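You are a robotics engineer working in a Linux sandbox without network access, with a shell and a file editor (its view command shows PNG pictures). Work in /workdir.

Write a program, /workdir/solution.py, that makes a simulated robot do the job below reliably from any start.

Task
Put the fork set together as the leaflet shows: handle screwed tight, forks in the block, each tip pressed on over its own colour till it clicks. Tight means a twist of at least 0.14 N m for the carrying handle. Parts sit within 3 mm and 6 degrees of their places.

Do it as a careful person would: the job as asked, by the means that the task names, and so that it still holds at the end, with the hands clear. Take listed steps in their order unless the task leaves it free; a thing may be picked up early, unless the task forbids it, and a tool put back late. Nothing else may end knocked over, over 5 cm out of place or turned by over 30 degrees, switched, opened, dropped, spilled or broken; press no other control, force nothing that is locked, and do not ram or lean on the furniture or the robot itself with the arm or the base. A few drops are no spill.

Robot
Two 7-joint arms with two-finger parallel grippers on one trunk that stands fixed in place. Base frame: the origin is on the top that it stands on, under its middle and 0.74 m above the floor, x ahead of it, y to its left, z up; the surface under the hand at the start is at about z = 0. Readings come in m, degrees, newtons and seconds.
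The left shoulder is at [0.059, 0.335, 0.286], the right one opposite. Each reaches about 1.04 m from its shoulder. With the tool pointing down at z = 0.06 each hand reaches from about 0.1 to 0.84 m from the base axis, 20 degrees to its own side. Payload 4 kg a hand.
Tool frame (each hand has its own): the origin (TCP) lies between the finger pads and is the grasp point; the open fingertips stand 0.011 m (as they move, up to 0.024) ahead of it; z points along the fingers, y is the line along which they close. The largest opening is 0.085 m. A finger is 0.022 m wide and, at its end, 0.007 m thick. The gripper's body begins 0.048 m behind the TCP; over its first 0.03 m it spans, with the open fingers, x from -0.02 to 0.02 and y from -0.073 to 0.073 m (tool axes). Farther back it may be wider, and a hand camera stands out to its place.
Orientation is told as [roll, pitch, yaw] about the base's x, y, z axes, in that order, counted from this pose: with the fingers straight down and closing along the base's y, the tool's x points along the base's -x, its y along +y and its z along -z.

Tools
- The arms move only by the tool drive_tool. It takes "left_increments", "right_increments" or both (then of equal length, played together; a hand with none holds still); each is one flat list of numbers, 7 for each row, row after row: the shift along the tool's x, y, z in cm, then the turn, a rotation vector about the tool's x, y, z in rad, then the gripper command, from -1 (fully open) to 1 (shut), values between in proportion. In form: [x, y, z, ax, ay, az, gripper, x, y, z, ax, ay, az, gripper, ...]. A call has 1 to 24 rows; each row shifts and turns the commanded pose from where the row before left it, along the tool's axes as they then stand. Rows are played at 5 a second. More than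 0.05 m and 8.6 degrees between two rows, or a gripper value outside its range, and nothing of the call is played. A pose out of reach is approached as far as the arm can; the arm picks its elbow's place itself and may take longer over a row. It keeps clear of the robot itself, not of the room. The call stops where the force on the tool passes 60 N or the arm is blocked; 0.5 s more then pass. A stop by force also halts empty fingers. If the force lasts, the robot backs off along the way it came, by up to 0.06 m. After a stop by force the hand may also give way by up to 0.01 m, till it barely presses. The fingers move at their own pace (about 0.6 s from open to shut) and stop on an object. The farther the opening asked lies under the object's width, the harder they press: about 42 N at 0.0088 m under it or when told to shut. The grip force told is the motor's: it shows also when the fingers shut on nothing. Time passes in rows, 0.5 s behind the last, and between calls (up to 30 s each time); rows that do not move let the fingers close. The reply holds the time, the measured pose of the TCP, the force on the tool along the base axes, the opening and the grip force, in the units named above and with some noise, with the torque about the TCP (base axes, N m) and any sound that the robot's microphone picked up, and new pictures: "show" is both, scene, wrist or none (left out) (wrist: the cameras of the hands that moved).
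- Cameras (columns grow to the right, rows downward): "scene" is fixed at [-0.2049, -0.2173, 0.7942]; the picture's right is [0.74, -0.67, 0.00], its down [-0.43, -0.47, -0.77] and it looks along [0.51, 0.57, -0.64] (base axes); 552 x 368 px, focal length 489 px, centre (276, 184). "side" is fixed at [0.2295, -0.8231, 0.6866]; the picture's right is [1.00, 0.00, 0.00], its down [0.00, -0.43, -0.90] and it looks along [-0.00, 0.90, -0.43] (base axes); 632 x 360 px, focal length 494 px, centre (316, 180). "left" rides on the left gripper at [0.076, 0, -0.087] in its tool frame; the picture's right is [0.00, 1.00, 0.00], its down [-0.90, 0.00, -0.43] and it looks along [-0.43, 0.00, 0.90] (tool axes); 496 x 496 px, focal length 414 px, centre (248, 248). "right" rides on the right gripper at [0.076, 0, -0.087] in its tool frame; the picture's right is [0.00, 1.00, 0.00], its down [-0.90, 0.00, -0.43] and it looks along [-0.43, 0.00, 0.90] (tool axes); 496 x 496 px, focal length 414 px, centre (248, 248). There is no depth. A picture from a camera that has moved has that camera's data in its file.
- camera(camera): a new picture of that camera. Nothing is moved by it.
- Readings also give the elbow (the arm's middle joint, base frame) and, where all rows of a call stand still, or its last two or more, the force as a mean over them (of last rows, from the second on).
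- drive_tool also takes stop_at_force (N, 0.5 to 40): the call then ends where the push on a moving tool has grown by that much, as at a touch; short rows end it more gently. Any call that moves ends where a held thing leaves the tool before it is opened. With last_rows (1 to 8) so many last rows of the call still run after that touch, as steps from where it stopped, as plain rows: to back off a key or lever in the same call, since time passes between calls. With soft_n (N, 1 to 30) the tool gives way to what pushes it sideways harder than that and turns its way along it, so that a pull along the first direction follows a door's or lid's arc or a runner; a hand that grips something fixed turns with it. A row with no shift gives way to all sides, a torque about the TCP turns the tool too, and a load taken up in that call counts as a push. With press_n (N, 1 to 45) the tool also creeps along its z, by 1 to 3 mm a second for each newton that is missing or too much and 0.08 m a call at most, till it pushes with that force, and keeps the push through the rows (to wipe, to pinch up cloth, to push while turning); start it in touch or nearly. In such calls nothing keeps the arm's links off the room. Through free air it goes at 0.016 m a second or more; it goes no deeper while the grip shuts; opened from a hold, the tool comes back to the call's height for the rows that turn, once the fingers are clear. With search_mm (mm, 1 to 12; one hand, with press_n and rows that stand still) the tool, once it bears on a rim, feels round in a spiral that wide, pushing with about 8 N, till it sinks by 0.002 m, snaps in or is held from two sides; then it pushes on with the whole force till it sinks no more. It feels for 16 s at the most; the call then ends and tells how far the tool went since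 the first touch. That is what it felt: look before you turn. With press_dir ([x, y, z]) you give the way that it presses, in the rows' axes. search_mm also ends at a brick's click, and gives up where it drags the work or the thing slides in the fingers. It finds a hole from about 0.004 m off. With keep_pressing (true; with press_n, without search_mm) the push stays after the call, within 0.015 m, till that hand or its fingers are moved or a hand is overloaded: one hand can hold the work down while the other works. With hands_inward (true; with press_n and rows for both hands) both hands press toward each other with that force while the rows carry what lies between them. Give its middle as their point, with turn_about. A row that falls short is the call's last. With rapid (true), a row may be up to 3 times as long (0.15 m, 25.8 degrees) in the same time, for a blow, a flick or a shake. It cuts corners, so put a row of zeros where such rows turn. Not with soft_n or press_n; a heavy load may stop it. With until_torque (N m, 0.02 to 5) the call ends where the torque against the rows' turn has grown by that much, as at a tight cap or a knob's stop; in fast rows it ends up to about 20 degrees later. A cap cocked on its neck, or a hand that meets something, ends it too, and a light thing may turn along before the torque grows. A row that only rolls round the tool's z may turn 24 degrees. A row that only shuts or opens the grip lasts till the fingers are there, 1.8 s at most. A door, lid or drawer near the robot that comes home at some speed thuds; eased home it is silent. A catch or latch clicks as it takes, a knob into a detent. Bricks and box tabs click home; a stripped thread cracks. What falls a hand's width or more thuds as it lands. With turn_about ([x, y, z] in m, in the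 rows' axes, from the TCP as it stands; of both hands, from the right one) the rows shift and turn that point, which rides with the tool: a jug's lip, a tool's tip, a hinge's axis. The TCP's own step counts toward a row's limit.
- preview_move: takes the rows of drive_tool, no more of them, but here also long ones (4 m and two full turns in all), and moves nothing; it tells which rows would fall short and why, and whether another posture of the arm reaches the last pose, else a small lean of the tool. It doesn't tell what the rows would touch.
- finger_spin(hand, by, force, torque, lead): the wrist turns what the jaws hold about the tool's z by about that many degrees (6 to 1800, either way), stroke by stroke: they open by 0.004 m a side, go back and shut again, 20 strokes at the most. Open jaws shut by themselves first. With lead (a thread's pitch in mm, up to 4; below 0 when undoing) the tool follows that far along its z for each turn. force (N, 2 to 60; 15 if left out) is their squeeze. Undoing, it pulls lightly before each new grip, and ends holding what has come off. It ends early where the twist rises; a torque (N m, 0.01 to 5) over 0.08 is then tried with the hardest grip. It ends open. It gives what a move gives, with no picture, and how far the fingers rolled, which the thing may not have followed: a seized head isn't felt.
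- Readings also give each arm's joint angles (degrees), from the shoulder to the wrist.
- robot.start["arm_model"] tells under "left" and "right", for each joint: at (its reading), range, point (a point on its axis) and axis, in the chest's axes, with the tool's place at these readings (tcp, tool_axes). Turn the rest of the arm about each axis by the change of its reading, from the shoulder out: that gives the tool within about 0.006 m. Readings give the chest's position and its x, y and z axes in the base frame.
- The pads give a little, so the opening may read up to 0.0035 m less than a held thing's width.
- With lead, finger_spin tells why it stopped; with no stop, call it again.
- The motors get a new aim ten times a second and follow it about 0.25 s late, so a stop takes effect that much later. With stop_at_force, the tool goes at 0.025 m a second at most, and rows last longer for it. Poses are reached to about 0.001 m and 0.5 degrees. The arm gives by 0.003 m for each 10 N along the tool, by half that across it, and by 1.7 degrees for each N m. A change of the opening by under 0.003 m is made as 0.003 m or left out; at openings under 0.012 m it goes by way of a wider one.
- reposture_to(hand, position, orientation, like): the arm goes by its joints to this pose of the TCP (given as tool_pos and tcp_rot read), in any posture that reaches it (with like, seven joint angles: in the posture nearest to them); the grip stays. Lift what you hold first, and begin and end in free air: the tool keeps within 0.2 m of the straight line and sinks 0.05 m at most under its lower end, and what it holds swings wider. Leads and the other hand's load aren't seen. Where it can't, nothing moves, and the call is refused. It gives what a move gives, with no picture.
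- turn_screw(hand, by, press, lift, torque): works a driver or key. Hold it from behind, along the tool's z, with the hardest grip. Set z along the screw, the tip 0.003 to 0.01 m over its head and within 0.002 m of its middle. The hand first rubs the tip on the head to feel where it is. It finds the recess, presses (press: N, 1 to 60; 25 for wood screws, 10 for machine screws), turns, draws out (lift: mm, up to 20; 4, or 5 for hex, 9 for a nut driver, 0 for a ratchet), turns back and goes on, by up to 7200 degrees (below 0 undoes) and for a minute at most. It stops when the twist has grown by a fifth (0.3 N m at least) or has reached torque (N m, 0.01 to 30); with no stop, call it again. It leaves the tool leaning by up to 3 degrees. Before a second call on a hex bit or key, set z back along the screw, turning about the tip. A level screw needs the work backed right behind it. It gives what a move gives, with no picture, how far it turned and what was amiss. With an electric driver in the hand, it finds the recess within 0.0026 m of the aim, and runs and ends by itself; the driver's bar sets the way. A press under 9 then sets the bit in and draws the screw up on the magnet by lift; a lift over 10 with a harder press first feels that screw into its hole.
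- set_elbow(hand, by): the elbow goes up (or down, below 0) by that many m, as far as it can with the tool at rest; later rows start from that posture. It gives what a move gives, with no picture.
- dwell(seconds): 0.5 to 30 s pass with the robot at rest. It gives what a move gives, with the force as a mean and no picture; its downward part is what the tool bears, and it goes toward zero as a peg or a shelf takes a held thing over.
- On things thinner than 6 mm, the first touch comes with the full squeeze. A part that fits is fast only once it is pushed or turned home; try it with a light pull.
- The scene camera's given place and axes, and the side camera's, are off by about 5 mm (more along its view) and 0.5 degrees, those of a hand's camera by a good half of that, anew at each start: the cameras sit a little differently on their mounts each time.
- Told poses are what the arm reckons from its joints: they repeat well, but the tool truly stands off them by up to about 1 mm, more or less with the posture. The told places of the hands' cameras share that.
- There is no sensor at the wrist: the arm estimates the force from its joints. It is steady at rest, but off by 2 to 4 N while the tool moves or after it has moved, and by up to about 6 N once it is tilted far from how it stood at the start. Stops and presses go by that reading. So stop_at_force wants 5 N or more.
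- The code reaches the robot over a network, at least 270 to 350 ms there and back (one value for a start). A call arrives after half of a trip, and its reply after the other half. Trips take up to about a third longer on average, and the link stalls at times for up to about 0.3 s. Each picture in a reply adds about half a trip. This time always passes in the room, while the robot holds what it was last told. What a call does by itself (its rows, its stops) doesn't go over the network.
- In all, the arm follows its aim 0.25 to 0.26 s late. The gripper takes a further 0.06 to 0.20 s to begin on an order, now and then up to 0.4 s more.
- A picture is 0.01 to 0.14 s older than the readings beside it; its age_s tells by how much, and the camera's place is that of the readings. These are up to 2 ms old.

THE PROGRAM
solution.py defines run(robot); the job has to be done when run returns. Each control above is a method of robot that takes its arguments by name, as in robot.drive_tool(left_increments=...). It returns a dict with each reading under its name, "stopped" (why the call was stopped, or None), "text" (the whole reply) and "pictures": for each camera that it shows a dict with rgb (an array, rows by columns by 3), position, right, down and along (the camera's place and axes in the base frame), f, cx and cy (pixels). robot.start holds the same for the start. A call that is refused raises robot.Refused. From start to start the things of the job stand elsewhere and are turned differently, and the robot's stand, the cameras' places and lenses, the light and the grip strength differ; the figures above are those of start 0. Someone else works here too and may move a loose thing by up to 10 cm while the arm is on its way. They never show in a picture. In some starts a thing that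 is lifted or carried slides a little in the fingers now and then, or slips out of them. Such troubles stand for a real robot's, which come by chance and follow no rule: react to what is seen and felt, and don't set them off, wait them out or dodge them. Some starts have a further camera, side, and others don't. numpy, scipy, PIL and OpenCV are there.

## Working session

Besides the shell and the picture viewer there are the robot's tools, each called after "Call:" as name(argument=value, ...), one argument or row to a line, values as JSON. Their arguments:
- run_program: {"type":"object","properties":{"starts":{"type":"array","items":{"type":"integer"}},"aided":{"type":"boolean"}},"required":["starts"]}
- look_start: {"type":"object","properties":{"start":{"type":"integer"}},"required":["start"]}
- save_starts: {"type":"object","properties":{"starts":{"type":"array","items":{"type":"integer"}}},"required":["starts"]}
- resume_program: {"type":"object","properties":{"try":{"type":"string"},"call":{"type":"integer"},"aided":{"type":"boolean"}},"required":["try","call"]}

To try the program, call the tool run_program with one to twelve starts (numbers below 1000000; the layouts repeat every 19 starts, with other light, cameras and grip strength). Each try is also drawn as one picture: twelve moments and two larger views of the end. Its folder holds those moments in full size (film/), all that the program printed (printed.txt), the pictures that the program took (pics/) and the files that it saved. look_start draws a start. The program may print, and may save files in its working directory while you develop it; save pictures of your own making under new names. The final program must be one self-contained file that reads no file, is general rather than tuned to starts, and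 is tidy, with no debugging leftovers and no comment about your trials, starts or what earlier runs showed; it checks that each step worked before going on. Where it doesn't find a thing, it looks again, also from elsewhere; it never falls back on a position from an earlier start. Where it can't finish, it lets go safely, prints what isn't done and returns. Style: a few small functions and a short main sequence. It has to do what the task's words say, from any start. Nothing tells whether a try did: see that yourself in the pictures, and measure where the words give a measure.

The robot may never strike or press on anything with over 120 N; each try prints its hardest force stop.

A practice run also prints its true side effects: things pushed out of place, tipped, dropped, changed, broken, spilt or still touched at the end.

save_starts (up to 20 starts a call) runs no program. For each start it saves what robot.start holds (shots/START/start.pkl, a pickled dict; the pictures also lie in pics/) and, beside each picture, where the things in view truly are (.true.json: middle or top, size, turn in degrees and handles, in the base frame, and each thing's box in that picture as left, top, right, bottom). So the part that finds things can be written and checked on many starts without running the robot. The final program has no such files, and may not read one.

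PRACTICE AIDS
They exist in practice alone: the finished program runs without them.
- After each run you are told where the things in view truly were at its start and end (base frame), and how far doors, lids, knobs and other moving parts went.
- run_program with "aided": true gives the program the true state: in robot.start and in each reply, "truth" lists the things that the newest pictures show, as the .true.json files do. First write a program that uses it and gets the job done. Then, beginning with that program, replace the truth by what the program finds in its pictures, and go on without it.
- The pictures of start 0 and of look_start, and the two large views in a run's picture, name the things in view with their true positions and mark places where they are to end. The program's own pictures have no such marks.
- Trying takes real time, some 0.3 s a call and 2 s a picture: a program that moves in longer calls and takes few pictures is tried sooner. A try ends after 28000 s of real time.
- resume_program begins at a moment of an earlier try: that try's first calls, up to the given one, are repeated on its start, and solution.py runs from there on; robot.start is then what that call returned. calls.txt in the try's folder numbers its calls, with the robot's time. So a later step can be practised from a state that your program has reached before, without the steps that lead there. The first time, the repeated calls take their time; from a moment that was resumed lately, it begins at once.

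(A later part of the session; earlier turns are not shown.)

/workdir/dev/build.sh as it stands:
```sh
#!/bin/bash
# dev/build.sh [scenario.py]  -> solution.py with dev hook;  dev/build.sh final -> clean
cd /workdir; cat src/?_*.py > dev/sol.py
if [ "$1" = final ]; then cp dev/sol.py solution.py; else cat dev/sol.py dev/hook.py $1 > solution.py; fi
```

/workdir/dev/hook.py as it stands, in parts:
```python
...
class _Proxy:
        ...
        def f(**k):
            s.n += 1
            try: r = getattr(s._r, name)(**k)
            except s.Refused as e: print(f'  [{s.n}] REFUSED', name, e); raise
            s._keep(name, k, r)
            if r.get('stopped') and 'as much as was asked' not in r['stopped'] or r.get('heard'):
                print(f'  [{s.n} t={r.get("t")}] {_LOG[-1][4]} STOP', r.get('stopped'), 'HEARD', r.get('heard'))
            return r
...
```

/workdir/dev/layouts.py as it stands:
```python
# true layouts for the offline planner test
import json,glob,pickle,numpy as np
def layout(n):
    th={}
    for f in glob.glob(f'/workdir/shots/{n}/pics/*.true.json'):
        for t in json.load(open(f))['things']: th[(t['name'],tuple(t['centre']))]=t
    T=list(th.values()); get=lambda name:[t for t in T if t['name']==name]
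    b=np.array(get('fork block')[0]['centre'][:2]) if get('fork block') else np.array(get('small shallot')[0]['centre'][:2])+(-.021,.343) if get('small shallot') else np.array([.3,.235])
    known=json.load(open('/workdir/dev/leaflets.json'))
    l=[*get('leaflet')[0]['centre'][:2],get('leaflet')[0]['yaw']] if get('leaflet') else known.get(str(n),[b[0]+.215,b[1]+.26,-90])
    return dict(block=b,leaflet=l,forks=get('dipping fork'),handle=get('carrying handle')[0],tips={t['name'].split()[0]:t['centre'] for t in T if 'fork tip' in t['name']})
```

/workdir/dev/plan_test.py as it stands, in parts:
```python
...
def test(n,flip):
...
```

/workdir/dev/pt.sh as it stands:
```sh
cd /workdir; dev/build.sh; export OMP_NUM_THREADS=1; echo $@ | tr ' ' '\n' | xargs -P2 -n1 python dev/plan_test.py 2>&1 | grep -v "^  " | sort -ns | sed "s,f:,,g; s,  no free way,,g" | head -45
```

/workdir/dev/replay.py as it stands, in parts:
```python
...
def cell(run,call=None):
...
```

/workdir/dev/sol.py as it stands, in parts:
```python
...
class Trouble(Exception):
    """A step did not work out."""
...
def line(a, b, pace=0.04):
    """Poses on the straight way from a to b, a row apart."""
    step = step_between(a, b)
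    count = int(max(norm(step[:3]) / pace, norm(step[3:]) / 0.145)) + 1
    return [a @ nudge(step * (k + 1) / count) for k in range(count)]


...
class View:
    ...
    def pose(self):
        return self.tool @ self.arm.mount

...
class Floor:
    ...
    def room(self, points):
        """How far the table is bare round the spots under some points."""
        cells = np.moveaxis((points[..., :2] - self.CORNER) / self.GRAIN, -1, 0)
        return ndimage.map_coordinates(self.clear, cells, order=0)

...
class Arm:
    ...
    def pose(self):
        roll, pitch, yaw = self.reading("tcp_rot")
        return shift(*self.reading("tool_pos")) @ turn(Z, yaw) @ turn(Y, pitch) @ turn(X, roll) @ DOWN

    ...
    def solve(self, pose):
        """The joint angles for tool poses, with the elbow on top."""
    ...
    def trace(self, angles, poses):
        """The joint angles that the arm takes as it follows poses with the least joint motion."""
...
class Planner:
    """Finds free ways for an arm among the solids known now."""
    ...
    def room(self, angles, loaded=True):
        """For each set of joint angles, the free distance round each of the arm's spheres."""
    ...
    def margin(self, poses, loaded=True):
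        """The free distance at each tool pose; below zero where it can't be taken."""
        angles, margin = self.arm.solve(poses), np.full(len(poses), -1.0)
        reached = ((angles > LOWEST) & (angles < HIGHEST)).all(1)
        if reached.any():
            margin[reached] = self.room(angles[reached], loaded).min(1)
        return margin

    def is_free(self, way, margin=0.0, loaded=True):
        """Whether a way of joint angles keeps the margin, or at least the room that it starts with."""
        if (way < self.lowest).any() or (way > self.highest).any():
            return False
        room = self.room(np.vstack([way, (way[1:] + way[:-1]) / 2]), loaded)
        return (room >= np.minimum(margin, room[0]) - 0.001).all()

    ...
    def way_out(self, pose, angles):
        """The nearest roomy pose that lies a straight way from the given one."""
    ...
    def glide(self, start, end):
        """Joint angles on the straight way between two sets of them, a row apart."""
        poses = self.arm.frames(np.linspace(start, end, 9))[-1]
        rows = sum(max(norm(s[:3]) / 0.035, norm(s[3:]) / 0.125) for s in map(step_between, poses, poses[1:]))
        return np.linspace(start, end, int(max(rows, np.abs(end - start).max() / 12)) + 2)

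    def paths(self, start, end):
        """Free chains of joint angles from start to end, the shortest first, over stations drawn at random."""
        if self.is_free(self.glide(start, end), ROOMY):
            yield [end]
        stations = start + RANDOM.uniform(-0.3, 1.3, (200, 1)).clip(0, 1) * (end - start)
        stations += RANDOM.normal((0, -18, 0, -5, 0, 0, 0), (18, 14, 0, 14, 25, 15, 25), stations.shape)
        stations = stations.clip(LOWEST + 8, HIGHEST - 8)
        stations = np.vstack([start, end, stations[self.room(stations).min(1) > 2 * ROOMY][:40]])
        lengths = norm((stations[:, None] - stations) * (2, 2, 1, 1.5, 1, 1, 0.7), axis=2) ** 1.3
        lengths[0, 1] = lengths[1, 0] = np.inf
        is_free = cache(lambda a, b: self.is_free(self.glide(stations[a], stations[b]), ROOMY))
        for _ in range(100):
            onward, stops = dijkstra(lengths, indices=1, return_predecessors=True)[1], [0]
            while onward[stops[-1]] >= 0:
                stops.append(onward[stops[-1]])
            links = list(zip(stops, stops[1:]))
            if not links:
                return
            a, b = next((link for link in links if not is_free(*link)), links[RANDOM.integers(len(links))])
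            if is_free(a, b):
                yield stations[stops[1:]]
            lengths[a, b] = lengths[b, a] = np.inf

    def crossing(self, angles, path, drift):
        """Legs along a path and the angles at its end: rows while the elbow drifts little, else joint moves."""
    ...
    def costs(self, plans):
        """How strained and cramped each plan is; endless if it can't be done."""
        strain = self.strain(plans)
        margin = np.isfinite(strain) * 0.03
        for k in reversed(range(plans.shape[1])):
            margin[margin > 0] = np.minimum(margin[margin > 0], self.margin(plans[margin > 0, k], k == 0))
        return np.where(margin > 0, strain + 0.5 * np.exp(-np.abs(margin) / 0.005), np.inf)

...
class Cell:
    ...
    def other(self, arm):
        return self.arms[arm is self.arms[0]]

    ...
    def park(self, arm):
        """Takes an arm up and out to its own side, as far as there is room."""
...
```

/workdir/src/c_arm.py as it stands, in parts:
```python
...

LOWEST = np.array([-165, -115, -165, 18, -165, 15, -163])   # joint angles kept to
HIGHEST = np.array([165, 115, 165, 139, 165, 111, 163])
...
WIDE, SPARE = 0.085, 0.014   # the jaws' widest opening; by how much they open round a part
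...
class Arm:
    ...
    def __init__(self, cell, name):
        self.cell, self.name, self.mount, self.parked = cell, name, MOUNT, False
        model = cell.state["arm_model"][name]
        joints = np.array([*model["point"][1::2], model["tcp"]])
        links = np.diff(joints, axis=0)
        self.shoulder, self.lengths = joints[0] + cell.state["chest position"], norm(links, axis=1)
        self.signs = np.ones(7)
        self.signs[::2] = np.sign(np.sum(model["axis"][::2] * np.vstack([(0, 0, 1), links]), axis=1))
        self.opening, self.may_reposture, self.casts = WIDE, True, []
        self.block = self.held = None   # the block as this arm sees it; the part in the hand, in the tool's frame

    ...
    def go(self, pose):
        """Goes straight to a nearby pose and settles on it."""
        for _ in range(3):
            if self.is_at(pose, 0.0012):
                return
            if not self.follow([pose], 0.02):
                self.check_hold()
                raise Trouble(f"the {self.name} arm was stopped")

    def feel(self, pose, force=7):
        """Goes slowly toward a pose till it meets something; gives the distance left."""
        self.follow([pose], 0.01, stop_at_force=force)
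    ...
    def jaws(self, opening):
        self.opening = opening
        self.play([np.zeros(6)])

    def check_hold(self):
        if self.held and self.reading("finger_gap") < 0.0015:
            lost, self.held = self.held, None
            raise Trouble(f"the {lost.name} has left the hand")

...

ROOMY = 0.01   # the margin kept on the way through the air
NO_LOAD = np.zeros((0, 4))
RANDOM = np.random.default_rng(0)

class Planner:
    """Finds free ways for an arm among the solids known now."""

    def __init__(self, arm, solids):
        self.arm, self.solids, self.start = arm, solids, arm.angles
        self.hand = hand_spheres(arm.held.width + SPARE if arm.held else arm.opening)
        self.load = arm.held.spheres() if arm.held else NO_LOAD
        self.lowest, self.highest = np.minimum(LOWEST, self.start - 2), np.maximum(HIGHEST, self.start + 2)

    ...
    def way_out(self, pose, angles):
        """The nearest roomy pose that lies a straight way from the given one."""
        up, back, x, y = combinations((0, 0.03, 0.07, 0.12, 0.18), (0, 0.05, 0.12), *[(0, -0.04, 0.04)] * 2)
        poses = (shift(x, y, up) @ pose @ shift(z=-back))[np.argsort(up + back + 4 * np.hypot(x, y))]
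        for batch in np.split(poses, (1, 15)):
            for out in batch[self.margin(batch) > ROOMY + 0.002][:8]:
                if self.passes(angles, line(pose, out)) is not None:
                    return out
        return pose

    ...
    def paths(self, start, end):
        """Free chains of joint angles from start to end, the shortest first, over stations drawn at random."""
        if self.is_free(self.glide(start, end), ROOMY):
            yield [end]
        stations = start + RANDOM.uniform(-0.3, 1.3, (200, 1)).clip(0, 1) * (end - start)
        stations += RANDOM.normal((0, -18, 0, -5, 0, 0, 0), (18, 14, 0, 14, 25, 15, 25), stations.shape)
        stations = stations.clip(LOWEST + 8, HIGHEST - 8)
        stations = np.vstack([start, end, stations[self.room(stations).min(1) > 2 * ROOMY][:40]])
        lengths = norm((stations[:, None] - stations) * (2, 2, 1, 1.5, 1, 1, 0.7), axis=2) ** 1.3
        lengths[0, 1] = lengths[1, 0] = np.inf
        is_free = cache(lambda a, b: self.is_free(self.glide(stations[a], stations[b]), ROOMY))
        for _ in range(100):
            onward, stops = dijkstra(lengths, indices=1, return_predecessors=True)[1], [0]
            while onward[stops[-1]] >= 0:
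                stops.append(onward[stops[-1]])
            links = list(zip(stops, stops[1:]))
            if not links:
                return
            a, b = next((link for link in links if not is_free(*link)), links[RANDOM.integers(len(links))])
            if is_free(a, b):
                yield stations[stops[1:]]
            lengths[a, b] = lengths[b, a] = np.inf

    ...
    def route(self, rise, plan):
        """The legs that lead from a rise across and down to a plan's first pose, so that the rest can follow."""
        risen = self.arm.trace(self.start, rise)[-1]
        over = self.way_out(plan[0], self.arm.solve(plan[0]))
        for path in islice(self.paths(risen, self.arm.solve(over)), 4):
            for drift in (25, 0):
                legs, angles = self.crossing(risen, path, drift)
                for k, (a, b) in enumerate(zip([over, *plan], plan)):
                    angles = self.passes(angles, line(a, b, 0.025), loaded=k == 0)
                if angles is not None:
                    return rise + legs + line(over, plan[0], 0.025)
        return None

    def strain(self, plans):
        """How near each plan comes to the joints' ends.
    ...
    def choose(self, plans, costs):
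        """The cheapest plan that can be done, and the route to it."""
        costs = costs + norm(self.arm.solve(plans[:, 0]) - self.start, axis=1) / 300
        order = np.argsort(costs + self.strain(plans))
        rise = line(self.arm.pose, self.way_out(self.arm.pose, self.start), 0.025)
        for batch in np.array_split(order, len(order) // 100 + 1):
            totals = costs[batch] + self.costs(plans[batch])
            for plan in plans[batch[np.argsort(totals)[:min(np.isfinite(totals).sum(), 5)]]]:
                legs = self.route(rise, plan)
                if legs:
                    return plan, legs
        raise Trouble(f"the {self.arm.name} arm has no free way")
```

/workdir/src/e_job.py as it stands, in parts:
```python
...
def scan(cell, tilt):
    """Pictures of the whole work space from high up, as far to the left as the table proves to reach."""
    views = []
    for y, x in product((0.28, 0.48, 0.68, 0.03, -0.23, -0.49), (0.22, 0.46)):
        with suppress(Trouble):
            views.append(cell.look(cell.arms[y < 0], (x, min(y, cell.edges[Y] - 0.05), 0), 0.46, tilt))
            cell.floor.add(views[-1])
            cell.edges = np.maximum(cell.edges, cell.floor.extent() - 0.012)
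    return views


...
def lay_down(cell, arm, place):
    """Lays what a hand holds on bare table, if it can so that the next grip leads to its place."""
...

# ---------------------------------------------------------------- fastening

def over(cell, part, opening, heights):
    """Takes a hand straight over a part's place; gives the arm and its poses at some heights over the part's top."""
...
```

```bash
cd /workdir; python - <<'E'
import re
p='src/c_arm.py'; s=open(p).read()
s=s.replace("LOWEST = np.array([-165, -115, -165, 18, -165, 15, -163])","LOWEST = np.array([-165, -38, -165, 18, -165, 15, -163])")
open(p,'w').write(s)
p='src/e_job.py'; s=open(p).read()
old=s[s.index("        with suppress(Trouble):\n            arm.check_hold()\n            if arm.held:"):s.index("\n\n# ---------------------------------------------------------------- fastening")]
new='''        for _ in range(3):
            with suppress(Trouble):
                arm.check_hold()
                if arm.held:
                    lay_down(cell, arm, place)
                cell.park(arm)
                arm.jaws(WIDE)
                break
'''
s=s.replace(old,new); open(p,'w').write(s)
E
sed -n '/^def clear_hands/,/^def over/p' src/e_job.py; dev/build.sh; time bash dev/pt.sh 16 14 2 9; cat dev/plan_test.py
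```

```text
def clear_hands(cell, place=None):
    """Puts down what the hands hold and takes them out of the way."""
    for arm in sorted(cell.arms, key=lambda arm: arm.parked):
        for _ in range(3):
            with suppress(Trouble):
                arm.check_hold()
                if arm.held:
                    lay_down(cell, arm, place)
                cell.park(arm)
                arm.jaws(WIDE)
                break


# ---------------------------------------------------------------- fastening

def over(cell, part, opening, heights):
2 h:R-80/-0@20 L60/-0@-80 L60/0@-80 L60/0@-60 L60/0@60 L-70/0@50 L60/-20@60 r:L-7 y:L-7 g:L-0 b:R30 w:L-7 p:R-7 | t=462 rep=20 lim=13 cpu=42
9 h:R-90/0@-30 L70/0@-120 L70/-0@-110 L70/-0@-120 L70/-10@10 L80/0@-0 L-80/30@-10 r:L15 y:L-0 g:L-0 b:L15 w:L-7 p:R-0 | t=468 rep=21 lim=14 cpu=42
14 h:R80/0@130 L-70/-10@-90 L-70/-10@-70 L-70/-10@-60 L-70/-10@50 L-70/0@40 L-70/0@40 r:R22 y:R22 g:R-15 b:L-15 w:R15 p:R0 | t=576 rep=32 lim=11 cpu=39
16 h:L-80/0@-120 L-70/20@-120 L-70/20@-120 L-70/30@-130 L-60/20@10 L-60/20@-0 FAIL(over) r:L0 y:R-7 g:L-7 b:R-7 w:R-15 p:L-15 | t=503 rep=18 lim=7 cpu=54
import sys,time,traceback; sys.path[:0]=['/workdir/dev']
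import sol as S, fake, numpy as np
from layouts import layout
from sol import shift,turn,Y,Z
np.set_printoptions(precision=0,suppress=True,linewidth=200)
def setup(n,flip=0):
    L=layout(n); r=fake.Fake(n); c=S.Cell(r); b=L['block']
    c.block=shift(b[0]+.006,b[1],.15); c.colours=list(S.TIPS); c.edges=b+(.335,.505); c.floor.bare[:]=True; c.floor.clear=c.floor.bare*1.
    for a in c.arms: a.block=c.block
    feet=[shift(*l[:2])@turn(Z,l[2]+90)@shift(-.0965) for l in (L['leaflet'],[b[0]+.235,b[1]-.655,-90])]
    c.fixtures=[]
    for foot in feet:
      for side in (0,1):
        ridge = foot @ turn(Y, 30) @ shift(z=.306) @ turn(Y, -side * 30); c.fixtures.append((ridge,(0,-.21,-.306),(.05,.21,0),0))
    c.loose=[S.FORK.at(shift(*t['centre'])@turn(Z,t['yaw']+90)@turn(Y,90)@shift(z=.0175)) for t in L['forks']]
    t=L['handle']; c.loose.append(S.HANDLE.at(shift(*t['centre'])@turn(Z,t['yaw']+flip)@turn(Y,90)@shift(z=-.055)))
    c.loose+=[S.TIPS[k].at(shift(*p[:2])) for k,p in L['tips'].items()]
    return r,c
S.Cell.snap=lambda s,a:None
S.fit=lambda v,p,*a:p
S.likeness=S.agreement=lambda *a:1
def test(n,flip):
    r,c=setup(n,flip); t0=time.time(); out=[]
    for a in c.arms: c.park(a)
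    for _,kind,place,fasten in S.steps(c.colours):
        part=S.laid_out(c,kind); stage='take'; r.width={h:kind.width for h in r.width}
        try:
            arm,pl=S.pick_up(c,part,place); held=arm.held; lean=np.degrees(np.arctan2(held.pose[0,2],-held.pose[2,2])); roll=np.degrees(np.arcsin(arm.pose[2,1])); stage='set'
            if pl is None: stage='lay'; out.append('SHIFT'); S.lay_down(c,arm,place)
            else: S.insert(c,arm,place)
            az=np.degrees(np.arctan2(arm.pose[1,2],arm.pose[0,2])); stage='over'; c.fitted.append(kind.at(place))
            S.over(c,kind.at(place),*((.055,(.046,.003)) if kind is S.HANDLE else (0,(.059,.029))))
            out.append(f'{kind.name[0]}:{arm.name[0].upper()}{lean:.0f}'+(f'/{roll:.0f}@{az:.0f}' if 'tip' not in kind.name else ''))
        except S.Trouble as e:
            out.append(f'{kind.name[0]}:FAIL({stage} {str(e)[-12:]})'); c.fitted.append(kind.at(place))
            for a in c.arms: a.held=None
    print(n,' '.join(out),f'| t={r.t:.0f} rep={r.rep} lim={r.worst:.0f} cpu={time.time()-t0:.0f}',flush=True)
S.print=lambda *a:None
if __name__=='__main__':
    for a in sys.argv[1:]: test(int(a)%19,180*(int(a)//19))
real	1m37.389s
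user	2m57.927s
sys	0m0.409s
```

```bash
cd /workdir; cat > /tmp/b.py <<'E'
import sys,traceback; sys.path[:0]=['/workdir/dev']
import plan_test as P, numpy as np, pickle
S=P.S
old=S.Planner.choose
def choose(pl,plans,costs):
    try: return old(pl,plans,costs)
    except S.Trouble:
        print('NOWAY',pl.arm.name,'/'.join(f.name for f in traceback.extract_stack()[-6:]),'start',pl.start,'other',pl.arm.cell.other(pl.arm).angles, 'finite',np.isfinite(pl.costs(plans)).sum(),len(plans))
        ok=0
        for i in range(5):
            try: old(pl,plans,costs); ok+=1
            except S.Trouble: pass
        print('retry ok',ok)
        for p in plans[np.isfinite(pl.costs(plans))][:8]: print(pl.arm.solve(p[0]), pl.margin(p)*1e3)
        raise
S.Planner.choose=choose
P.test(16,0)
E
python /tmp/b.py
```

```text
NOWAY right <module>/test/pick_up/reach_for/travel/choose start [-45.  -1.  -0.  91.  -0.  90.   0.] other [-17.  -1.  17.  91.   0.  90.  -0.] finite 0 66
retry ok 0
NOWAY left <module>/test/over/travel/choose start [-102.   58.   -1.   85.   75.   90. -145.] other [-45.  -1.  -0.  91.  -0.  90.   0.] finite 32 36
retry ok 0
[-65.  40.   0.  50.   0.  90. 115.] [33.  4.]
[-65.  40.   0.  50.   0.  90. 105.] [33.  4.]
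[-65.  40.   0.  50.   0.  90.  95.] [33.  4.]
[-65.  40.   0.  50.   0.  90.  85.] [33.  4.]
[-65.  40.   0.  50.   0.  90.  75.] [33.  4.]
[-65.  40.   0.  50.   0.  90.  65.] [33.  4.]
[-65.  40.   0.  50.   0.  90.  55.] [33.  4.]
[-65.  40.   0.  50.   0.  90.  45.] [33.  4.]
16 h:L-80/0@-120 f:L-70/20@-120 f:L-70/20@-120 f:L-70/30@-130 f:L-60/20@10 f:L-60/20@-0 f:FAIL(over  no free way) r:L0 y:R-7 g:L-7 b:R-7 w:R-15 p:L-15 | t=502 rep=18 lim=7 cpu=64
```

```bash
cd /workdir; cat > /tmp/b.py <<'E'
import sys,traceback; sys.path[:0]=['/workdir/dev']
import plan_test as P, numpy as np, pickle
from itertools import islice
S=P.S
old=S.Planner.choose
def choose(pl,plans,costs):
    try: return old(pl,plans,costs)
    except S.Trouble:
        if not np.isfinite(pl.costs(plans)).any(): raise
        a=pl.arm; out=pl.way_out(a.pose,pl.start); print('pose',a.pose[:3,3]*1e3,'out',out[:3,3]*1e3)
        r=pl.room(pl.start[None])[0]; print('room',r.min()*1e3,r.argmin(),r[:15]*1e3)
        rise=S.line(a.pose,out,.025); risen=a.trace(pl.start,rise)[-1]; print('risen',risen, pl.room(risen[None])[0][:15]*1e3)
        for plan in plans[np.isfinite(pl.costs(plans))][::4]:
            over=pl.way_out(plan[0],a.solve(plan[0]))
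            ps=list(islice(pl.paths(risen,a.solve(over)),4)); print(a.solve(over),len(ps),[[pl.crossing(risen,p,d)[1] is not None for d in (25,0)] for p in ps])
        try: a.cell.park(a); print('park ok')
        except S.Trouble: print('no park')
        sys.exit()
S.Planner.choose=choose
P.test(16,0)
E
python /tmp/b.py
```

```text
pose [ 247. -196.  202.] out [ 247. -196.  202.]
room 13.180454040891895 5 [37. 62. 33. 15. 15. 13. 27. 53. 43. 39. 24. 17. 19. 42. 88.]
risen [-102.   58.   -1.   85.   75.   90. -145.] [37. 62. 33. 15. 15. 13. 27. 53. 43. 39. 24. 17. 19. 42. 88.]
[-65.  40.   0.  50.   0.  90. 115.] 0 []
[-65.  40.   0.  50.   0.  90.  75.] 0 []
[-65.  40.   0.  50.   0.  90.  35.] 0 []
[-65.  40.   0.  50.  -0.  90.  -5.] 0 []
[-65.  40.   0.  50.  -0.  90. -45.] 0 []
[-65.  40.   0.  50.  -0.  90. -85.] 0 []
[ -65.   40.    0.   50.   -0.   90. -125.] 0 []
[-65.  40.   0.  50.   0.  90. 155.] 0 []
pose [ 247. -196.  202.] out [ 247. -196.  202.]
room 13.180454040891895 5 [37. 62. 33. 15. 15. 13. 27. 53. 43. 39. 24. 17. 19. 42. 88.]
risen [-102.   58.   -1.   85.   75.   90. -145.] [37. 62. 33. 15. 15. 13. 27. 53. 43. 39. 24. 17. 19. 42. 88.]
[ 0. -1.  0. 91.  0. 90.  0.] 0 []
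[ -7.  -0.   0.  90.  -0.  90. -97.] 0 []
[-15.  -1.   0.  91.   0.  90.  90.] 0 []
[-30.  -1.   0.  91.  -0.  90. -45.] 0 []
[-45.  -1.   0.  91.   0.  90.  45.] 0 []
pose [ 247. -196.  202.] out [ 247. -196.  202.]
room 13.180454040891895 5 [37. 62. 33. 15. 15. 13. 27. 53. 43. 39. 24. 17. 19. 42. 88.]
risen [-102.   58.   -1.   85.   75.   90. -145.] [37. 62. 33. 15. 15. 13. 27. 53. 43. 39. 24. 17. 19. 42. 88.]
[ 0. -1.  0. 91.  0. 90.  0.] 0 []
[ -7.  -0.   0.  90.  -0.  90. -97.] 0 []
[-15.  -1.   0.  91.   0.  90.  90.] 0 []
[-30.  -1.   0.  91.  -0.  90. -45.] 0 []
[-45.  -1.   0.  91.   0.  90.  45.] 0 []
pose [ 247. -196.  202.] out [ 247. -196.  202.]
room 13.180454040891895 5 [37. 62. 33. 15. 15. 13. 27. 53. 43. 39. 24. 17. 19. 42. 88.]
risen [-102.   58.   -1.   85.   75.   90. -145.] [37. 62. 33. 15. 15. 13. 27. 53. 43. 39. 24. 17. 19. 42. 88.]
[ 0. -1.  0. 91.  0. 90.  0.] 0 []
[ -7.  -0.   0.  90.  -0.  90. -97.] 0 []
[-15.  -1.   0.  91.   0.  90.  90.] 0 []
[-30.  -1.   0.  91.  -0.  90. -45.] 0 []
[-45.  -1.   0.  91.   0.  90.  45.] 2 [[True, True], [True, True]]
pose [ 247. -196.  202.] out [ 247. -196.  202.]
room 13.180454040891895 5 [37. 62. 33. 15. 15. 13. 27. 53. 43. 39. 24. 17. 19. 42. 88.]
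risen [-102.   58.   -1.   85.   75.   90. -145.] [37. 62. 33. 15. 15. 13. 27. 53. 43. 39. 24. 17. 19. 42. 88.]
[ 0. -1.  0. 91.  0. 90.  0.] 0 []
[ -7.  -0.   0.  90.  -0.  90. -97.] 0 []
[-15.  -1.   0.  91.   0.  90.  90.] 0 []
[-30.  -1.   0.  91.  -0.  90. -45.] 2 [[True, True], [True, True]]
[-45.  -1.   0.  91.   0.  90.  45.] 0 []
park ok
```

```bash
cd /workdir; python - <<'E'
p='src/c_arm.py'; s=open(p).read()
s=s.replace('''        """Free chains of joint angles from start to end, the shortest first, over stations drawn at random."""''','''        """Free chains of joint angles from start to end, the shortest first, over known and random stations."""''')
s=s.replace('''        stations += RANDOM.normal((0, -18, 0, -5, 0, 0, 0), (18, 14, 0, 14, 25, 15, 25), stations.shape)
        stations = stations.clip(LOWEST + 8, HIGHEST - 8)
        stations = np.vstack([start, end, stations[self.room(stations).min(1) > 2 * ROOMY][:40]])
''','''        scatter = RANDOM.normal((0, -18, 0, -5, 0, 0, 0), (18, 14, 0, 14, 25, 15, 25), stations.shape)
        stations = (stations + scatter * RANDOM.uniform(0.4, 1.3, (200, 1))).clip(LOWEST + 8, HIGHEST - 8)
        stations = np.vstack([start, end, *self.arm.trail[-8:], stations[self.room(stations).min(1) > 2 * ROOMY][:40]])
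''')
s=s.replace('''                if angles is not None:
                    return rise + legs''','''                if angles is not None:
                    self.arm.trail += [risen, *path]
                    return rise + legs''')
s=s.replace("self.opening, self.may_reposture, self.casts = WIDE, True, []","self.opening, self.may_reposture, self.casts, self.trail = WIDE, True, [], []")
open(p,'w').write(s)
E
dev/build.sh; cat > /tmp/b.py <<'E'
import sys,traceback; sys.path[:0]=['/workdir/dev']
import plan_test as P, numpy as np, pickle
S=P.S
old=S.Planner.paths; stat=[]
def paths(pl,a,b):
    n=0
    for p in old(pl,a,b):
        if not n: stat.append(1)
        n+=1; yield p
    if not n: stat.append(0); print('none',pl.arm.name,a,b)
S.Planner.paths=paths
P.test(int(sys.argv[1]),0); print(len(stat),sum(stat))
E
export OMP_NUM_THREADS=1; python /tmp/b.py 16 & python /tmp/b.py 14; wait
```

```text
14 h:R80/0@130 f:L-70/-10@-90 f:L-70/-10@-70 f:L-70/-10@-60 f:L-70/-10@50 f:L-70/0@50 f:L-70/0@40 r:R22 y:R22 g:R22 b:L-15 w:R15 p:R0 | t=548 rep=25 lim=9 cpu=42
49 49
none left [-102.   58.   -1.   85.   75.   90. -145.] [-65.  40.   0.  50.  -0.  90. -35.]
none left [-102.   58.   -1.   85.   75.   90. -145.] [-65.  40.   0.  50.  -0.  90. -45.]
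none left [-102.   58.   -1.   85.   75.   90. -145.] [-65.  40.   0.  50.  -0.  90. -25.]
none left [-102.   58.   -1.   85.   75.   90. -145.] [-65.  40.   0.  50.  -0.  90. -55.]
none left [-102.   58.   -1.   85.   75.   90. -145.] [-65.  40.   0.  50.  -0.  90. -15.]
none left [-102.   58.   -1.   85.   75.   90. -145.] [ -46.   42.    0.   88.   -0.   50. -106.]
none left [-102.   58.   -1.   85.   75.   90. -145.] [ -46.   42.    0.   88.   -0.   50. -116.]
none left [-102.   58.   -1.   85.   75.   90. -145.] [-46.  42.   0.  88.  -0.  50. -96.]
none left [-102.   58.   -1.   85.   75.   90. -145.] [ -46.   42.    0.   88.   -0.   50. -126.]
none left [-102.   58.   -1.   85.   75.   90. -145.] [ -46.   42.    0.   88.   -0.   51. -106.]
none left [-102.   58.   -1.   85.   75.   90. -145.] [ -46.   42.    0.   87.   -0.   51. -126.]
none left [-102.   58.   -1.   85.   75.   90. -145.] [ -46.   42.    0.   87.   -0.   51. -136.]
none left [-102.   58.   -1.   85.   75.   90. -145.] [-46.  42.   0.  87.  -0.  51. -56.]
none left [-102.   58.   -1.   85.   75.   90. -145.] [ -51.   44.    0.   84.    8.   55. -116.]
none left [-102.   58.   -1.   85.   75.   90. -145.] [ -51.   44.    0.   82.    7.   57. -125.]
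none left [-102.   58.   -1.   85.   75.   90. -145.] [-46.  42.   0.  87.  -0.  51.  -6.]
none left [-102.   58.   -1.   85.   75.   90. -145.] [-51.  40.   0.  91.   9.  47. -77.]
none left [-102.   58.   -1.   85.   75.   90. -145.] [-43.  46.   0.  79.  -5.  60. -40.]
16 h:L-80/0@-120 f:L-70/20@-120 f:L-70/20@-120 f:L-70/30@-130 f:L-60/20@10 f:L-60/20@0 f:FAIL(over  no free way) r:L7 y:R-7 g:L-7 b:R-7 w:R-15 p:L-15 | t=479 rep=11 lim=10 cpu=61
66 48
```

```bash
cd /workdir; cat > /tmp/b.py <<'E'
import sys,traceback; sys.path[:0]=['/workdir/dev']
import plan_test as P, numpy as np, pickle
S=P.S
old=S.Planner.paths; stat=[]
def paths(pl,a,b):
    n=0
    for p in old(pl,a,b):
        n+=1; yield p
    if not n:
        print('none',pl.arm.name,a,b)
        for t in pl.arm.trail[-5:]:
            way=pl.glide(a,t); r=pl.room(way); k=np.unravel_index(r.argmin(),r.shape)
            sol=pl.solids; worst=[]
            for i,s in enumerate(sol):
                pl.solids=[s]; worst.append(pl.room(way).min())
            pl.solids=sol; i=int(np.argmin(worst))
            print(t,pl.is_free(way,S.ROOMY),r.min(1)*1e3,k,i,len(sol),sol[i][0][:3,3]*1e3,sol[i][1:])
        sys.exit()
S.Planner.paths=paths
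P.test(int(sys.argv[1]),0)
E
export OMP_NUM_THREADS=1; python /tmp/b.py 16
```

```text
none left [-102.   58.   -1.   85.   75.   90. -145.] [-65.  40.   0.  50.  -0.  90. -35.]
[-25.  37.  14. 120.  23.  46. -40.] False [ 13.  -2.  -4.  -9. -14. -27. -36. -47. -51. -46. -35. -27.  -2.  20.  23.  22.  22.  23.  27.  32.  22.] (np.int64(8), np.int64(10)) 16 54 [306. -65. 154.] ((0, 0, np.float64(0.086)), (0, 0, np.float64(0.11)), np.float64(0.016))
[-45.  24.  14. 105.  32.  56. -46.] False [ 13.  -2.  -4.  -8. -14. -26. -35. -25.  -5.  23.  40.  42.  40.  38.  38.  38.] (np.int64(6), np.int64(13)) 16 54 [306. -65. 154.] ((0, 0, np.float64(0.086)), (0, 0, np.float64(0.11)), np.float64(0.016))
[-56.  21.   7.  98.  60.  62. -59.] False [13. -2. -2. -4. -2. -4.  2. 11. 26. 41. 43. 46. 48. 51. 52.] (np.int64(3), np.int64(52)) 34 54 [ 306. -158.  150.] ((0, 0, np.float64(0.0)), (0, 0, np.float64(0.085)), np.float64(0.0068))
[-74.  27.   5. 102.  65.  79. -64.] False [13.  2. -2. -4. -0.  8.  2.  9. 30. 42. 45. 48.] (np.int64(3), np.int64(56)) 34 54 [ 306. -158.  150.] ((0, 0, np.float64(0.0)), (0, 0, np.float64(0.085)), np.float64(0.0068))
[ -98.   35.   -0.   76.   78.   93. -112.] False [13.  9.  3. -1. -3. -2.  3.  7. 12.] (np.int64(4), np.int64(3)) 6 54 [0. 0. 0.] ((-0.3, -0.3, 0.6), (-0.06, 0.1, 0.9), 0)
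```

```bash
cd /workdir; python - <<'E'
p='src/c_arm.py'; s=open(p).read()
s=s.replace('over known and random stations."""','over stations drawn at random."""')
s=s.replace("end, *self.arm.trail[-8:], stations","end, stations")
s=s.replace("                    self.arm.trail += [risen, *path]\n","")
s=s.replace("self.opening, self.may_reposture, self.casts, self.trail = WIDE, True, [], []","self.opening, self.may_reposture, self.casts = WIDE, True, []")
s=s.replace('''        for batch in np.split(poses, (1, 15)):
            for out in batch[self.margin(batch) > ROOMY + 0.002][:8]:''','''        for wanted, batch in product((2.2 * ROOMY, 1.2 * ROOMY), np.split(poses, (1, 15))):
            for out in batch[self.margin(batch) > wanted][:8]:''')
open(p,'w').write(s)
E
dev/build.sh; cat > dev/t_paths.py <<'E'
import sys,traceback; sys.path[:0]=['/workdir/dev']
import plan_test as P, numpy as np, pickle
S=P.S
old=S.Planner.paths; stat=[]
def paths(pl,a,b):
    n=0
    for p in old(pl,a,b):
        if not n: stat.append(1)
        n+=1; yield p
    if not n: stat.append(0)
S.Planner.paths=paths
a=int(sys.argv[1]); S.RANDOM=np.random.default_rng(a); P.test(a%19,180*(a//19%2)); print(a,'paths failed',len(stat)-sum(stat))
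E
export OMP_NUM_THREADS=1; time (echo 16 14 35 33 54 2 0 1 3 4 5 6 7 8 | tr ' ' '\n' | xargs -P2 -n1 python dev/t_paths.py | sed "s,f:,,g")
```

```text
14 h:R80/0@130 L-70/-10@-90 L-70/-10@-70 L-70/-10@-60 L-70/-10@50 L-70/0@40 L-70/0@40 r:R22 y:R22 g:R-15 b:L-15 w:R15 p:R-0 | t=564 rep=32 lim=9 cpu=50
14 paths failed 0
16 h:L-80/-0@-120 L-70/20@-120 L-70/20@-120 L-70/30@-130 L-60/20@10 L-60/20@-0 L80/-30@-0 r:L-0 y:R-7 g:L-7 b:R-7 w:R-15 p:L-15 | t=498 rep=19 lim=11 cpu=66
16 paths failed 0
14 h:R-90/0@10 L-70/-10@-90 L-70/-10@-70 L-70/-10@-60 L-70/-10@50 L-70/0@40 L-70/0@40 r:R22 y:R22 g:R-15 b:L-15 w:R15 p:R-0 | t=564 rep=28 lim=9 cpu=50
33 paths failed 0
16 h:L80/10@20 L-70/20@-120 L-70/20@-120 L-70/30@-130 L-60/20@10 L-60/20@-0 FAIL(over  no free way) r:L0 y:R-7 g:L-7 b:R-7 w:R-15 p:L-15 | t=506 rep=17 lim=11 cpu=71
35 paths failed 8
2 h:R-80/0@20 L60/-0@-80 L60/0@-80 L60/0@-60 L60/0@60 L-70/0@50 L60/-20@60 r:L-7 y:L-7 g:L-7 b:R30 w:L-7 p:R-7 | t=452 rep=15 lim=11 cpu=49
2 paths failed 0
16 h:L-80/0@-120 L-70/20@-120 L-70/20@-120 L-70/30@-130 L-60/20@10 L-60/20@-0 FAIL(over  no free way) r:L-0 y:R-7 g:L-7 b:R-7 w:R-15 p:L-15 | t=503 rep=22 lim=8 cpu=66
54 paths failed 6
0 h:R-80/0@120 L-70/-10@-80 L-70/-10@-70 L-70/-10@-60 L-70/-10@60 L-70/-0@50 L-70/10@50 r:L-7 y:R-30 g:R22 b:L-30 w:R7 p:R-7 | t=521 rep=22 lim=10 cpu=48
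0 paths failed 0
1 h:R80/-0@120 L60/-0@-80 L60/0@-80 L60/0@-60 L60/0@60 L-70/0@50 L60/-20@50 r:R-45 y:R22 g:R22 b:R15 w:R7 p:L-0 | t=509 rep=19 lim=13 cpu=50
1 paths failed 0
3 h:L70/-0@20 R-80/-0@-20 L-70/10@-110 L-70/20@-120 L70/0@10 L70/0@0 L80/-10@-10 r:L-15 y:R0 g:R-15 b:R-0 w:L7 p:L-15 | t=480 rep=19 lim=12 cpu=59
3 paths failed 0
4 h:R-80/10@-10 L70/0@-110 L70/0@-110 R-90/20@0 L70/0@20 L70/0@20 L70/-10@10 r:L-0 y:L-0 g:L-0 b:R-7 w:R0 p:R-0 | t=459 rep=15 lim=10 cpu=60
4 paths failed 0
5 h:L70/0@-120 R-80/10@-20 R-80/10@-10 R-80/20@-10 L-70/30@10 L80/0@0 L80/-20@0 r:L-7 y:L-15 g:L-0 b:L-15 w:L15 p:L-15 | t=453 rep=15 lim=12 cpu=64
5 paths failed 0
6 h:L70/0@20 R-70/0@-20 R-70/0@-10 R-70/0@-10 R-70/10@100 R-70/20@100 R-70/20@90 r:R-7 y:R0 g:R-15 b:L0 w:L7 p:L-22 | t=461 rep=16 lim=14 cpu=59
6 paths failed 0
7 h:R90/0@120 L-70/-10@-60 L60/0@-70 L60/-0@-60 L60/-0@70 L-70/-0@60 L-70/0@60 r:L-0 y:L-22 g:L-7 b:R15 w:R-22 p:R15 | t=476 rep=20 lim=13 cpu=45
7 paths failed 0
8 h:R90/-0@120 L70/-0@-70 L70/0@-70 L70/0@-60 L70/0@70 L-70/-0@60 L-70/-0@60 r:L-30 y:L-45 g:L-30 b:L-7 w:R15 p:R7 | t=479 rep=17 lim=12 cpu=48
8 paths failed 0
real	6m43.701s
user	12m54.793s
sys	0m1.963s
```

```bash
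cd /workdir; cat > /tmp/b.py <<'E'
import sys,time; sys.path[:0]=['/workdir/dev']
import plan_test as P, numpy as np, pickle, inspect, textwrap
S=P.S
old=S.Planner.paths; src=textwrap.dedent(inspect.getsource(old))
def variant(*reps):
    s=src
    for a,b in reps: assert a in s,a; s=s.replace(a,b)
    d={}; exec(s,S.__dict__,d); return d['paths']
V={'now':variant(),
 'small':variant(('uniform(0.4, 1.3','uniform(0.1, 1.3'),('> 2 * ROOMY','> 1.5 * ROOMY')),
 'j3':variant(('(18, 14, 0, 14','(18, 14, 10, 14')),
 'ends':variant(('uniform(-0.3, 1.3','uniform(-0.7, 1.7'),('uniform(0.4, 1.3','uniform(0.2, 1.3'),('> 2 * ROOMY','> 1.5 * ROOMY')),
 'more':variant(('[:40]','[:80]'),('range(100)','range(250)')),
 'iters':variant(('range(100)','range(400)')),
}
def paths(pl,a,b):
    n=0
    for p in old(pl,a,b):
        n+=1; yield p
    if not n:
        print('none',pl.arm.name,pl.start,a,b,pl.room(a[None])[0][:15]*1e3,pl.room(a[None]).min()*1e3)
        for k,f in V.items():
            t=time.time(); r=[next(f(pl,a,b),None) for _ in range(12)]; print(k,sum(x is not None for x in r),round(time.time()-t),[x for x in r if x is not None][:1])
        sys.exit()
S.Planner.paths=paths
a=int(sys.argv[1]); S.RANDOM=np.random.default_rng(a); P.test(a%19,180*(a//19%2))
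E
export OMP_NUM_THREADS=1; python /tmp/b.py 35 > /tmp/o1 & python /tmp/b.py 54 > /tmp/o2; wait; cat /tmp/o1 /tmp/o2
```

```text
none left [-102.   58.   -2.   85.   75.   91. -145.] [-102.   58.   -2.   85.   75.   91. -145.] [-65.  40.   0.  50.  -0.  90. -35.] [37. 63. 34. 17. 17. 14. 28. 53. 43. 39. 24. 17. 19. 42. 88.] 14.202017246102692
now 0 4 []
small 1 5 [array([[ -94.,   49.,   -2.,   98.,   43.,  103., -138.],
       [ -63.,   17.,    0.,   65.,    6.,   91.,  -18.],
       [ -65.,   40.,    0.,   50.,   -0.,   90.,  -35.]])]
j3 3 4 [array([[ -92.,   38.,   -8.,   91.,   70.,   90., -140.],
       [ -95.,   33.,   -2.,   83.,   65.,   92., -140.],
       [ -92.,   24.,    5.,   73.,   35.,   86.,  -84.],
       [ -81.,   33.,    5.,   65.,   33.,   93.,  -82.],
       [ -65.,   40.,    0.,   50.,   -0.,   90.,  -35.]])]
ends 0 4 []
more 5 6 [array([[ -91.,   39.,   -2.,   91.,   38.,   78., -107.],
       [ -88.,   18.,   -1.,   65.,   45.,   83.,  -71.],
       [ -73.,   30.,   -0.,   63.,   24.,   93.,  -53.],
       [ -65.,   40.,    0.,   50.,   -0.,   90.,  -35.]])]
iters 1 4 [array([[ -93.,   38.,   -2.,   94.,   32.,   87., -144.],
       [ -72.,   31.,   -1.,   66.,   25.,  102.,  -85.],
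       [ -65.,   40.,    0.,   50.,   -0.,   90.,  -35.]])]
none left [-102.   58.   -2.   85.   75.   91. -145.] [-102.   58.   -2.   85.   75.   91. -145.] [-65.  40.   0.  50.  -0.  90. -35.] [37. 63. 34. 17. 17. 14. 28. 53. 43. 39. 24. 17. 19. 42. 88.] 14.20201724627687
now 1 4 [array([[ -93.,   41.,   -2.,   94.,   22.,   98., -118.],
       [ -64.,   26.,   -1.,   67.,   -3.,  103.,  -66.],
       [ -64.,   36.,   -0.,   52.,   -2.,   96.,  -48.],
       [ -65.,   40.,    0.,   50.,   -0.,   90.,  -35.]])]
small 0 5 []
j3 2 4 [array([[-89.,  35., -13.,  88.,  47.,  97., -73.],
       [-72.,  24.,  -1.,  61.,   4.,  95., -58.],
       [-65.,  40.,   0.,  50.,  -0.,  90., -35.]])]
ends 3 4 [array([[ -88.,   30.,   -2.,   97.,   19.,   80., -147.],
       [ -73.,   32.,   -0.,   50.,   10.,   89.,  -61.],
       [ -65.,   40.,    0.,   50.,   -0.,   90.,  -35.]])]
more 1 7 [array([[ -89.,   37.,   -2.,   94.,    3.,  103., -119.],
       [ -81.,   36.,   -0.,   79.,   18.,   86.,  -88.],
       [ -76.,   34.,   -0.,   56.,    5.,   82.,  -55.],
       [ -65.,   40.,    0.,   50.,   -0.,   90.,  -35.]])]
iters 2 4 [array([[ -92.,   39.,   -2.,   90.,   40.,   94., -155.],
       [ -91.,   30.,   -2.,   82.,   39.,   79., -145.],
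       [ -75.,   33.,   -0.,   63.,    3.,   91.,  -59.],
       [ -65.,   40.,    0.,   50.,   -0.,   90.,  -35.]])]
```

```bash
cd /workdir; python - <<'E'
s=open('/tmp/b.py').read()
a=s.index("V={"); b=s.index("def paths(pl")
s=s[:a]+'''V={'now':variant(),
 'm2':variant(('ROOMY','0.002')),
 'm0':variant(('ROOMY','0.0')),
 'm2st':variant((', ROOMY',', 0.002')),
 'm0st':variant((', ROOMY',', 0.0')),
 'm0stj3':variant((', ROOMY',', 0.0'),('(18, 14, 0, 14','(18, 14, 8, 14')),
}
'''+s[b:]
open('/tmp/b.py','w').write(s)
E
export OMP_NUM_THREADS=1; python /tmp/b.py 35 > /tmp/o1 & python /tmp/b.py 54 > /tmp/o2; wait; cat /tmp/o1 /tmp/o2 | grep -v "^  " | cut -c1-80
```

```text
none left [-102.   58.   -2.   85.   75.   91. -145.] [-102.   58.   -2.   85.  
now 0 4 []
m2 10 3 [array([[ -96.,   45.,   -2.,   87.,   78.,   99., -140.],
m0 12 2 [array([[ -89.,   42.,   -2.,   94.,  100.,   60., -130.],
m2st 9 3 [array([[ -90.,   30.,   -1.,   86.,   17.,   84., -102.],
m0st 9 2 [array([[ -87.,   26.,   -1.,   83.,   47.,   95., -108.],
m0stj3 10 2 [array([[ -79.,   18.,   -7.,   96.,   76.,  103., -144.],
none left [-102.   58.   -2.   85.   75.   91. -145.] [-102.   58.   -2.   85.  
now 1 4 [array([[ -93.,   41.,   -2.,   94.,   22.,   98., -118.],
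m2 9 3 [array([[ -97.,   46.,   -2.,   89.,   60.,   93., -148.],
m0 12 2 [array([[ -92.,   43.,   -2.,   90.,   75.,   91., -130.],
m2st 7 3 [array([[ -92.,   37.,   -1.,   93.,   57.,   99., -135.],
m0st 9 2 [array([[ -95.,   34.,   -2.,   89.,   60.,   89., -133.],
m0stj3 9 2 [array([[ -88.,   21.,    3.,   81.,   21.,   96., -140.],
```

```bash
cd /workdir; python - <<'E'
p='src/c_arm.py'; s=open(p).read()
s=s.replace("ROOMY = 0.01   # the margin kept on the way through the air\n","ROOMY, TIGHT = 0.01, 0.003   # the margin kept on the way through the air: by choice, and at a pinch\n")
a=s.index("class Planner"); head,body=s[:a],s[a:]
body=body.replace("ROOMY","self.berth")
body=body.replace("self.arm, self.solids, self.start = arm, solids, arm.angles","self.arm, self.solids, self.start, self.berth = arm, solids, arm.angles, ROOMY")
body=body.replace('''        costs = costs + norm(self.arm.solve(plans[:, 0]) - self.start, axis=1) / 300
        order = np.argsort(costs + self.strain(plans))
''','''        prices = costs + norm(self.arm.solve(plans[:, 0]) - self.start, axis=1) / 300
        order = np.argsort(prices + self.strain(plans))
''').replace("totals = costs[batch] +","totals = prices[batch] +")
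body=body.replace('''        raise Trouble(f"the {self.arm.name} arm has no free way")''','''        if self.berth == TIGHT:
            raise Trouble(f"the {self.arm.name} arm has no free way")
        self.berth = TIGHT
        return self.choose(plans, costs)''')
open(p,'w').write(head+body)
E
dev/build.sh; export OMP_NUM_THREADS=1; time (echo 35 54 73 92 9 10 11 12 13 15 17 18 | tr ' ' '\n' | xargs -P2 -n1 python dev/t_paths.py | sed "s,f:,,g")
```

```text
16 h:L80/10@20 L-70/20@-120 L-70/20@-120 L-70/30@-130 L-60/20@10 L-60/20@-0 L80/-30@-0 r:L0 y:R-7 g:L-7 b:R-7 w:R-15 p:L-15 | t=503 rep=16 lim=11 cpu=69
35 paths failed 5
16 h:L-80/0@-120 L-70/20@-120 L-70/20@-120 L-70/30@-130 L-60/20@10 L-60/20@-0 L80/-30@-0 r:L0 y:R-7 g:L-7 b:R-7 w:R-15 p:L-15 | t=494 rep=18 lim=8 cpu=70
54 paths failed 5
16 h:L-80/0@-120 L-70/20@-120 L-70/20@-120 L-70/30@-130 L-60/20@10 L-60/20@-0 L80/-30@-0 r:L0 y:R-7 g:L-7 b:R-7 w:R-15 p:L-15 | t=493 rep=16 lim=7 cpu=67
92 paths failed 0
16 h:L80/10@20 L-70/20@-120 L-70/20@-120 L-70/30@-130 L-60/20@10 L-60/20@-0 L80/-30@-0 r:L0 y:R-7 g:L-7 b:R-7 w:R-15 p:L-15 | t=503 rep=14 lim=13 cpu=69
73 paths failed 4
9 h:R-90/-0@-30 L70/0@-120 L70/0@-110 L70/-0@-120 L70/-10@10 L80/-0@0 L-80/30@-10 r:L15 y:L-0 g:L-0 b:L15 w:L-7 p:R0 | t=459 rep=17 lim=13 cpu=54
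9 paths failed 0
10 h:L90/-0@20 L70/10@-120 L60/-0@-110 L60/-0@-120 L70/-0@10 L70/-0@0 L60/0@0 r:L-15 y:L-7 g:L-0 b:L-7 w:L-15 p:L-15 | t=456 rep=18 lim=17 cpu=61
10 paths failed 0
11 h:R90/-10@130 L-70/-20@-90 L-70/-10@-70 L-70/-10@-60 L-70/-10@50 L-70/-0@40 L-80/-0@30 r:R22 y:L-22 g:L-15 b:R7 w:R-0 p:R0 | t=511 rep=23 lim=10 cpu=51
11 paths failed 0
12 h:L70/0@-120 L-70/10@-110 L60/-0@-110 L60/-0@-120 L70/-0@10 L60/-10@-0 L-70/30@-10 r:R-0 y:R-0 g:R-7 b:L-0 w:L-22 p:L-15 | t=437 rep=10 lim=6 cpu=59
12 paths failed 0
13 h:L-80/-0@-120 L70/10@-120 L60/-0@-110 L60/0@-120 L70/-0@10 L70/0@-0 L60/0@0 r:L-7 y:L0 g:L0 b:L-7 w:L-15 p:L-15 | t=428 rep=14 lim=17 cpu=58
13 paths failed 0
15 h:R-80/0@30 L-70/-10@-60 L70/0@-70 L70/0@-60 L-70/0@60 L-70/0@60 L-70/0@60 r:L-15 y:L-30 g:L-30 b:R22 w:R15 p:L-22 | t=499 rep=18 lim=9 cpu=50
15 paths failed 0
18 h:R-80/0@120 L-70/-10@-90 L-60/-10@-90 L-60/-10@-70 L-70/-0@50 L-70/-0@40 L70/-10@40 r:L-15 y:R-22 g:R15 b:R0 w:R-15 p:R30 | t=529 rep=21 lim=9 cpu=54
18 paths failed 1
17 h:L-90/0@10 R70/-10@-30 L60/0@-110 L60/-0@-120 L60/-0@10 L60/-10@-0 L60/-30@-0 r:L0 y:L0 g:L-0 b:L-0 w:R0 p:R-0 | t=433 rep=14 lim=16 cpu=64
17 paths failed 0
real	6m8.384s
user	11m47.778s
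sys	0m1.676s
```

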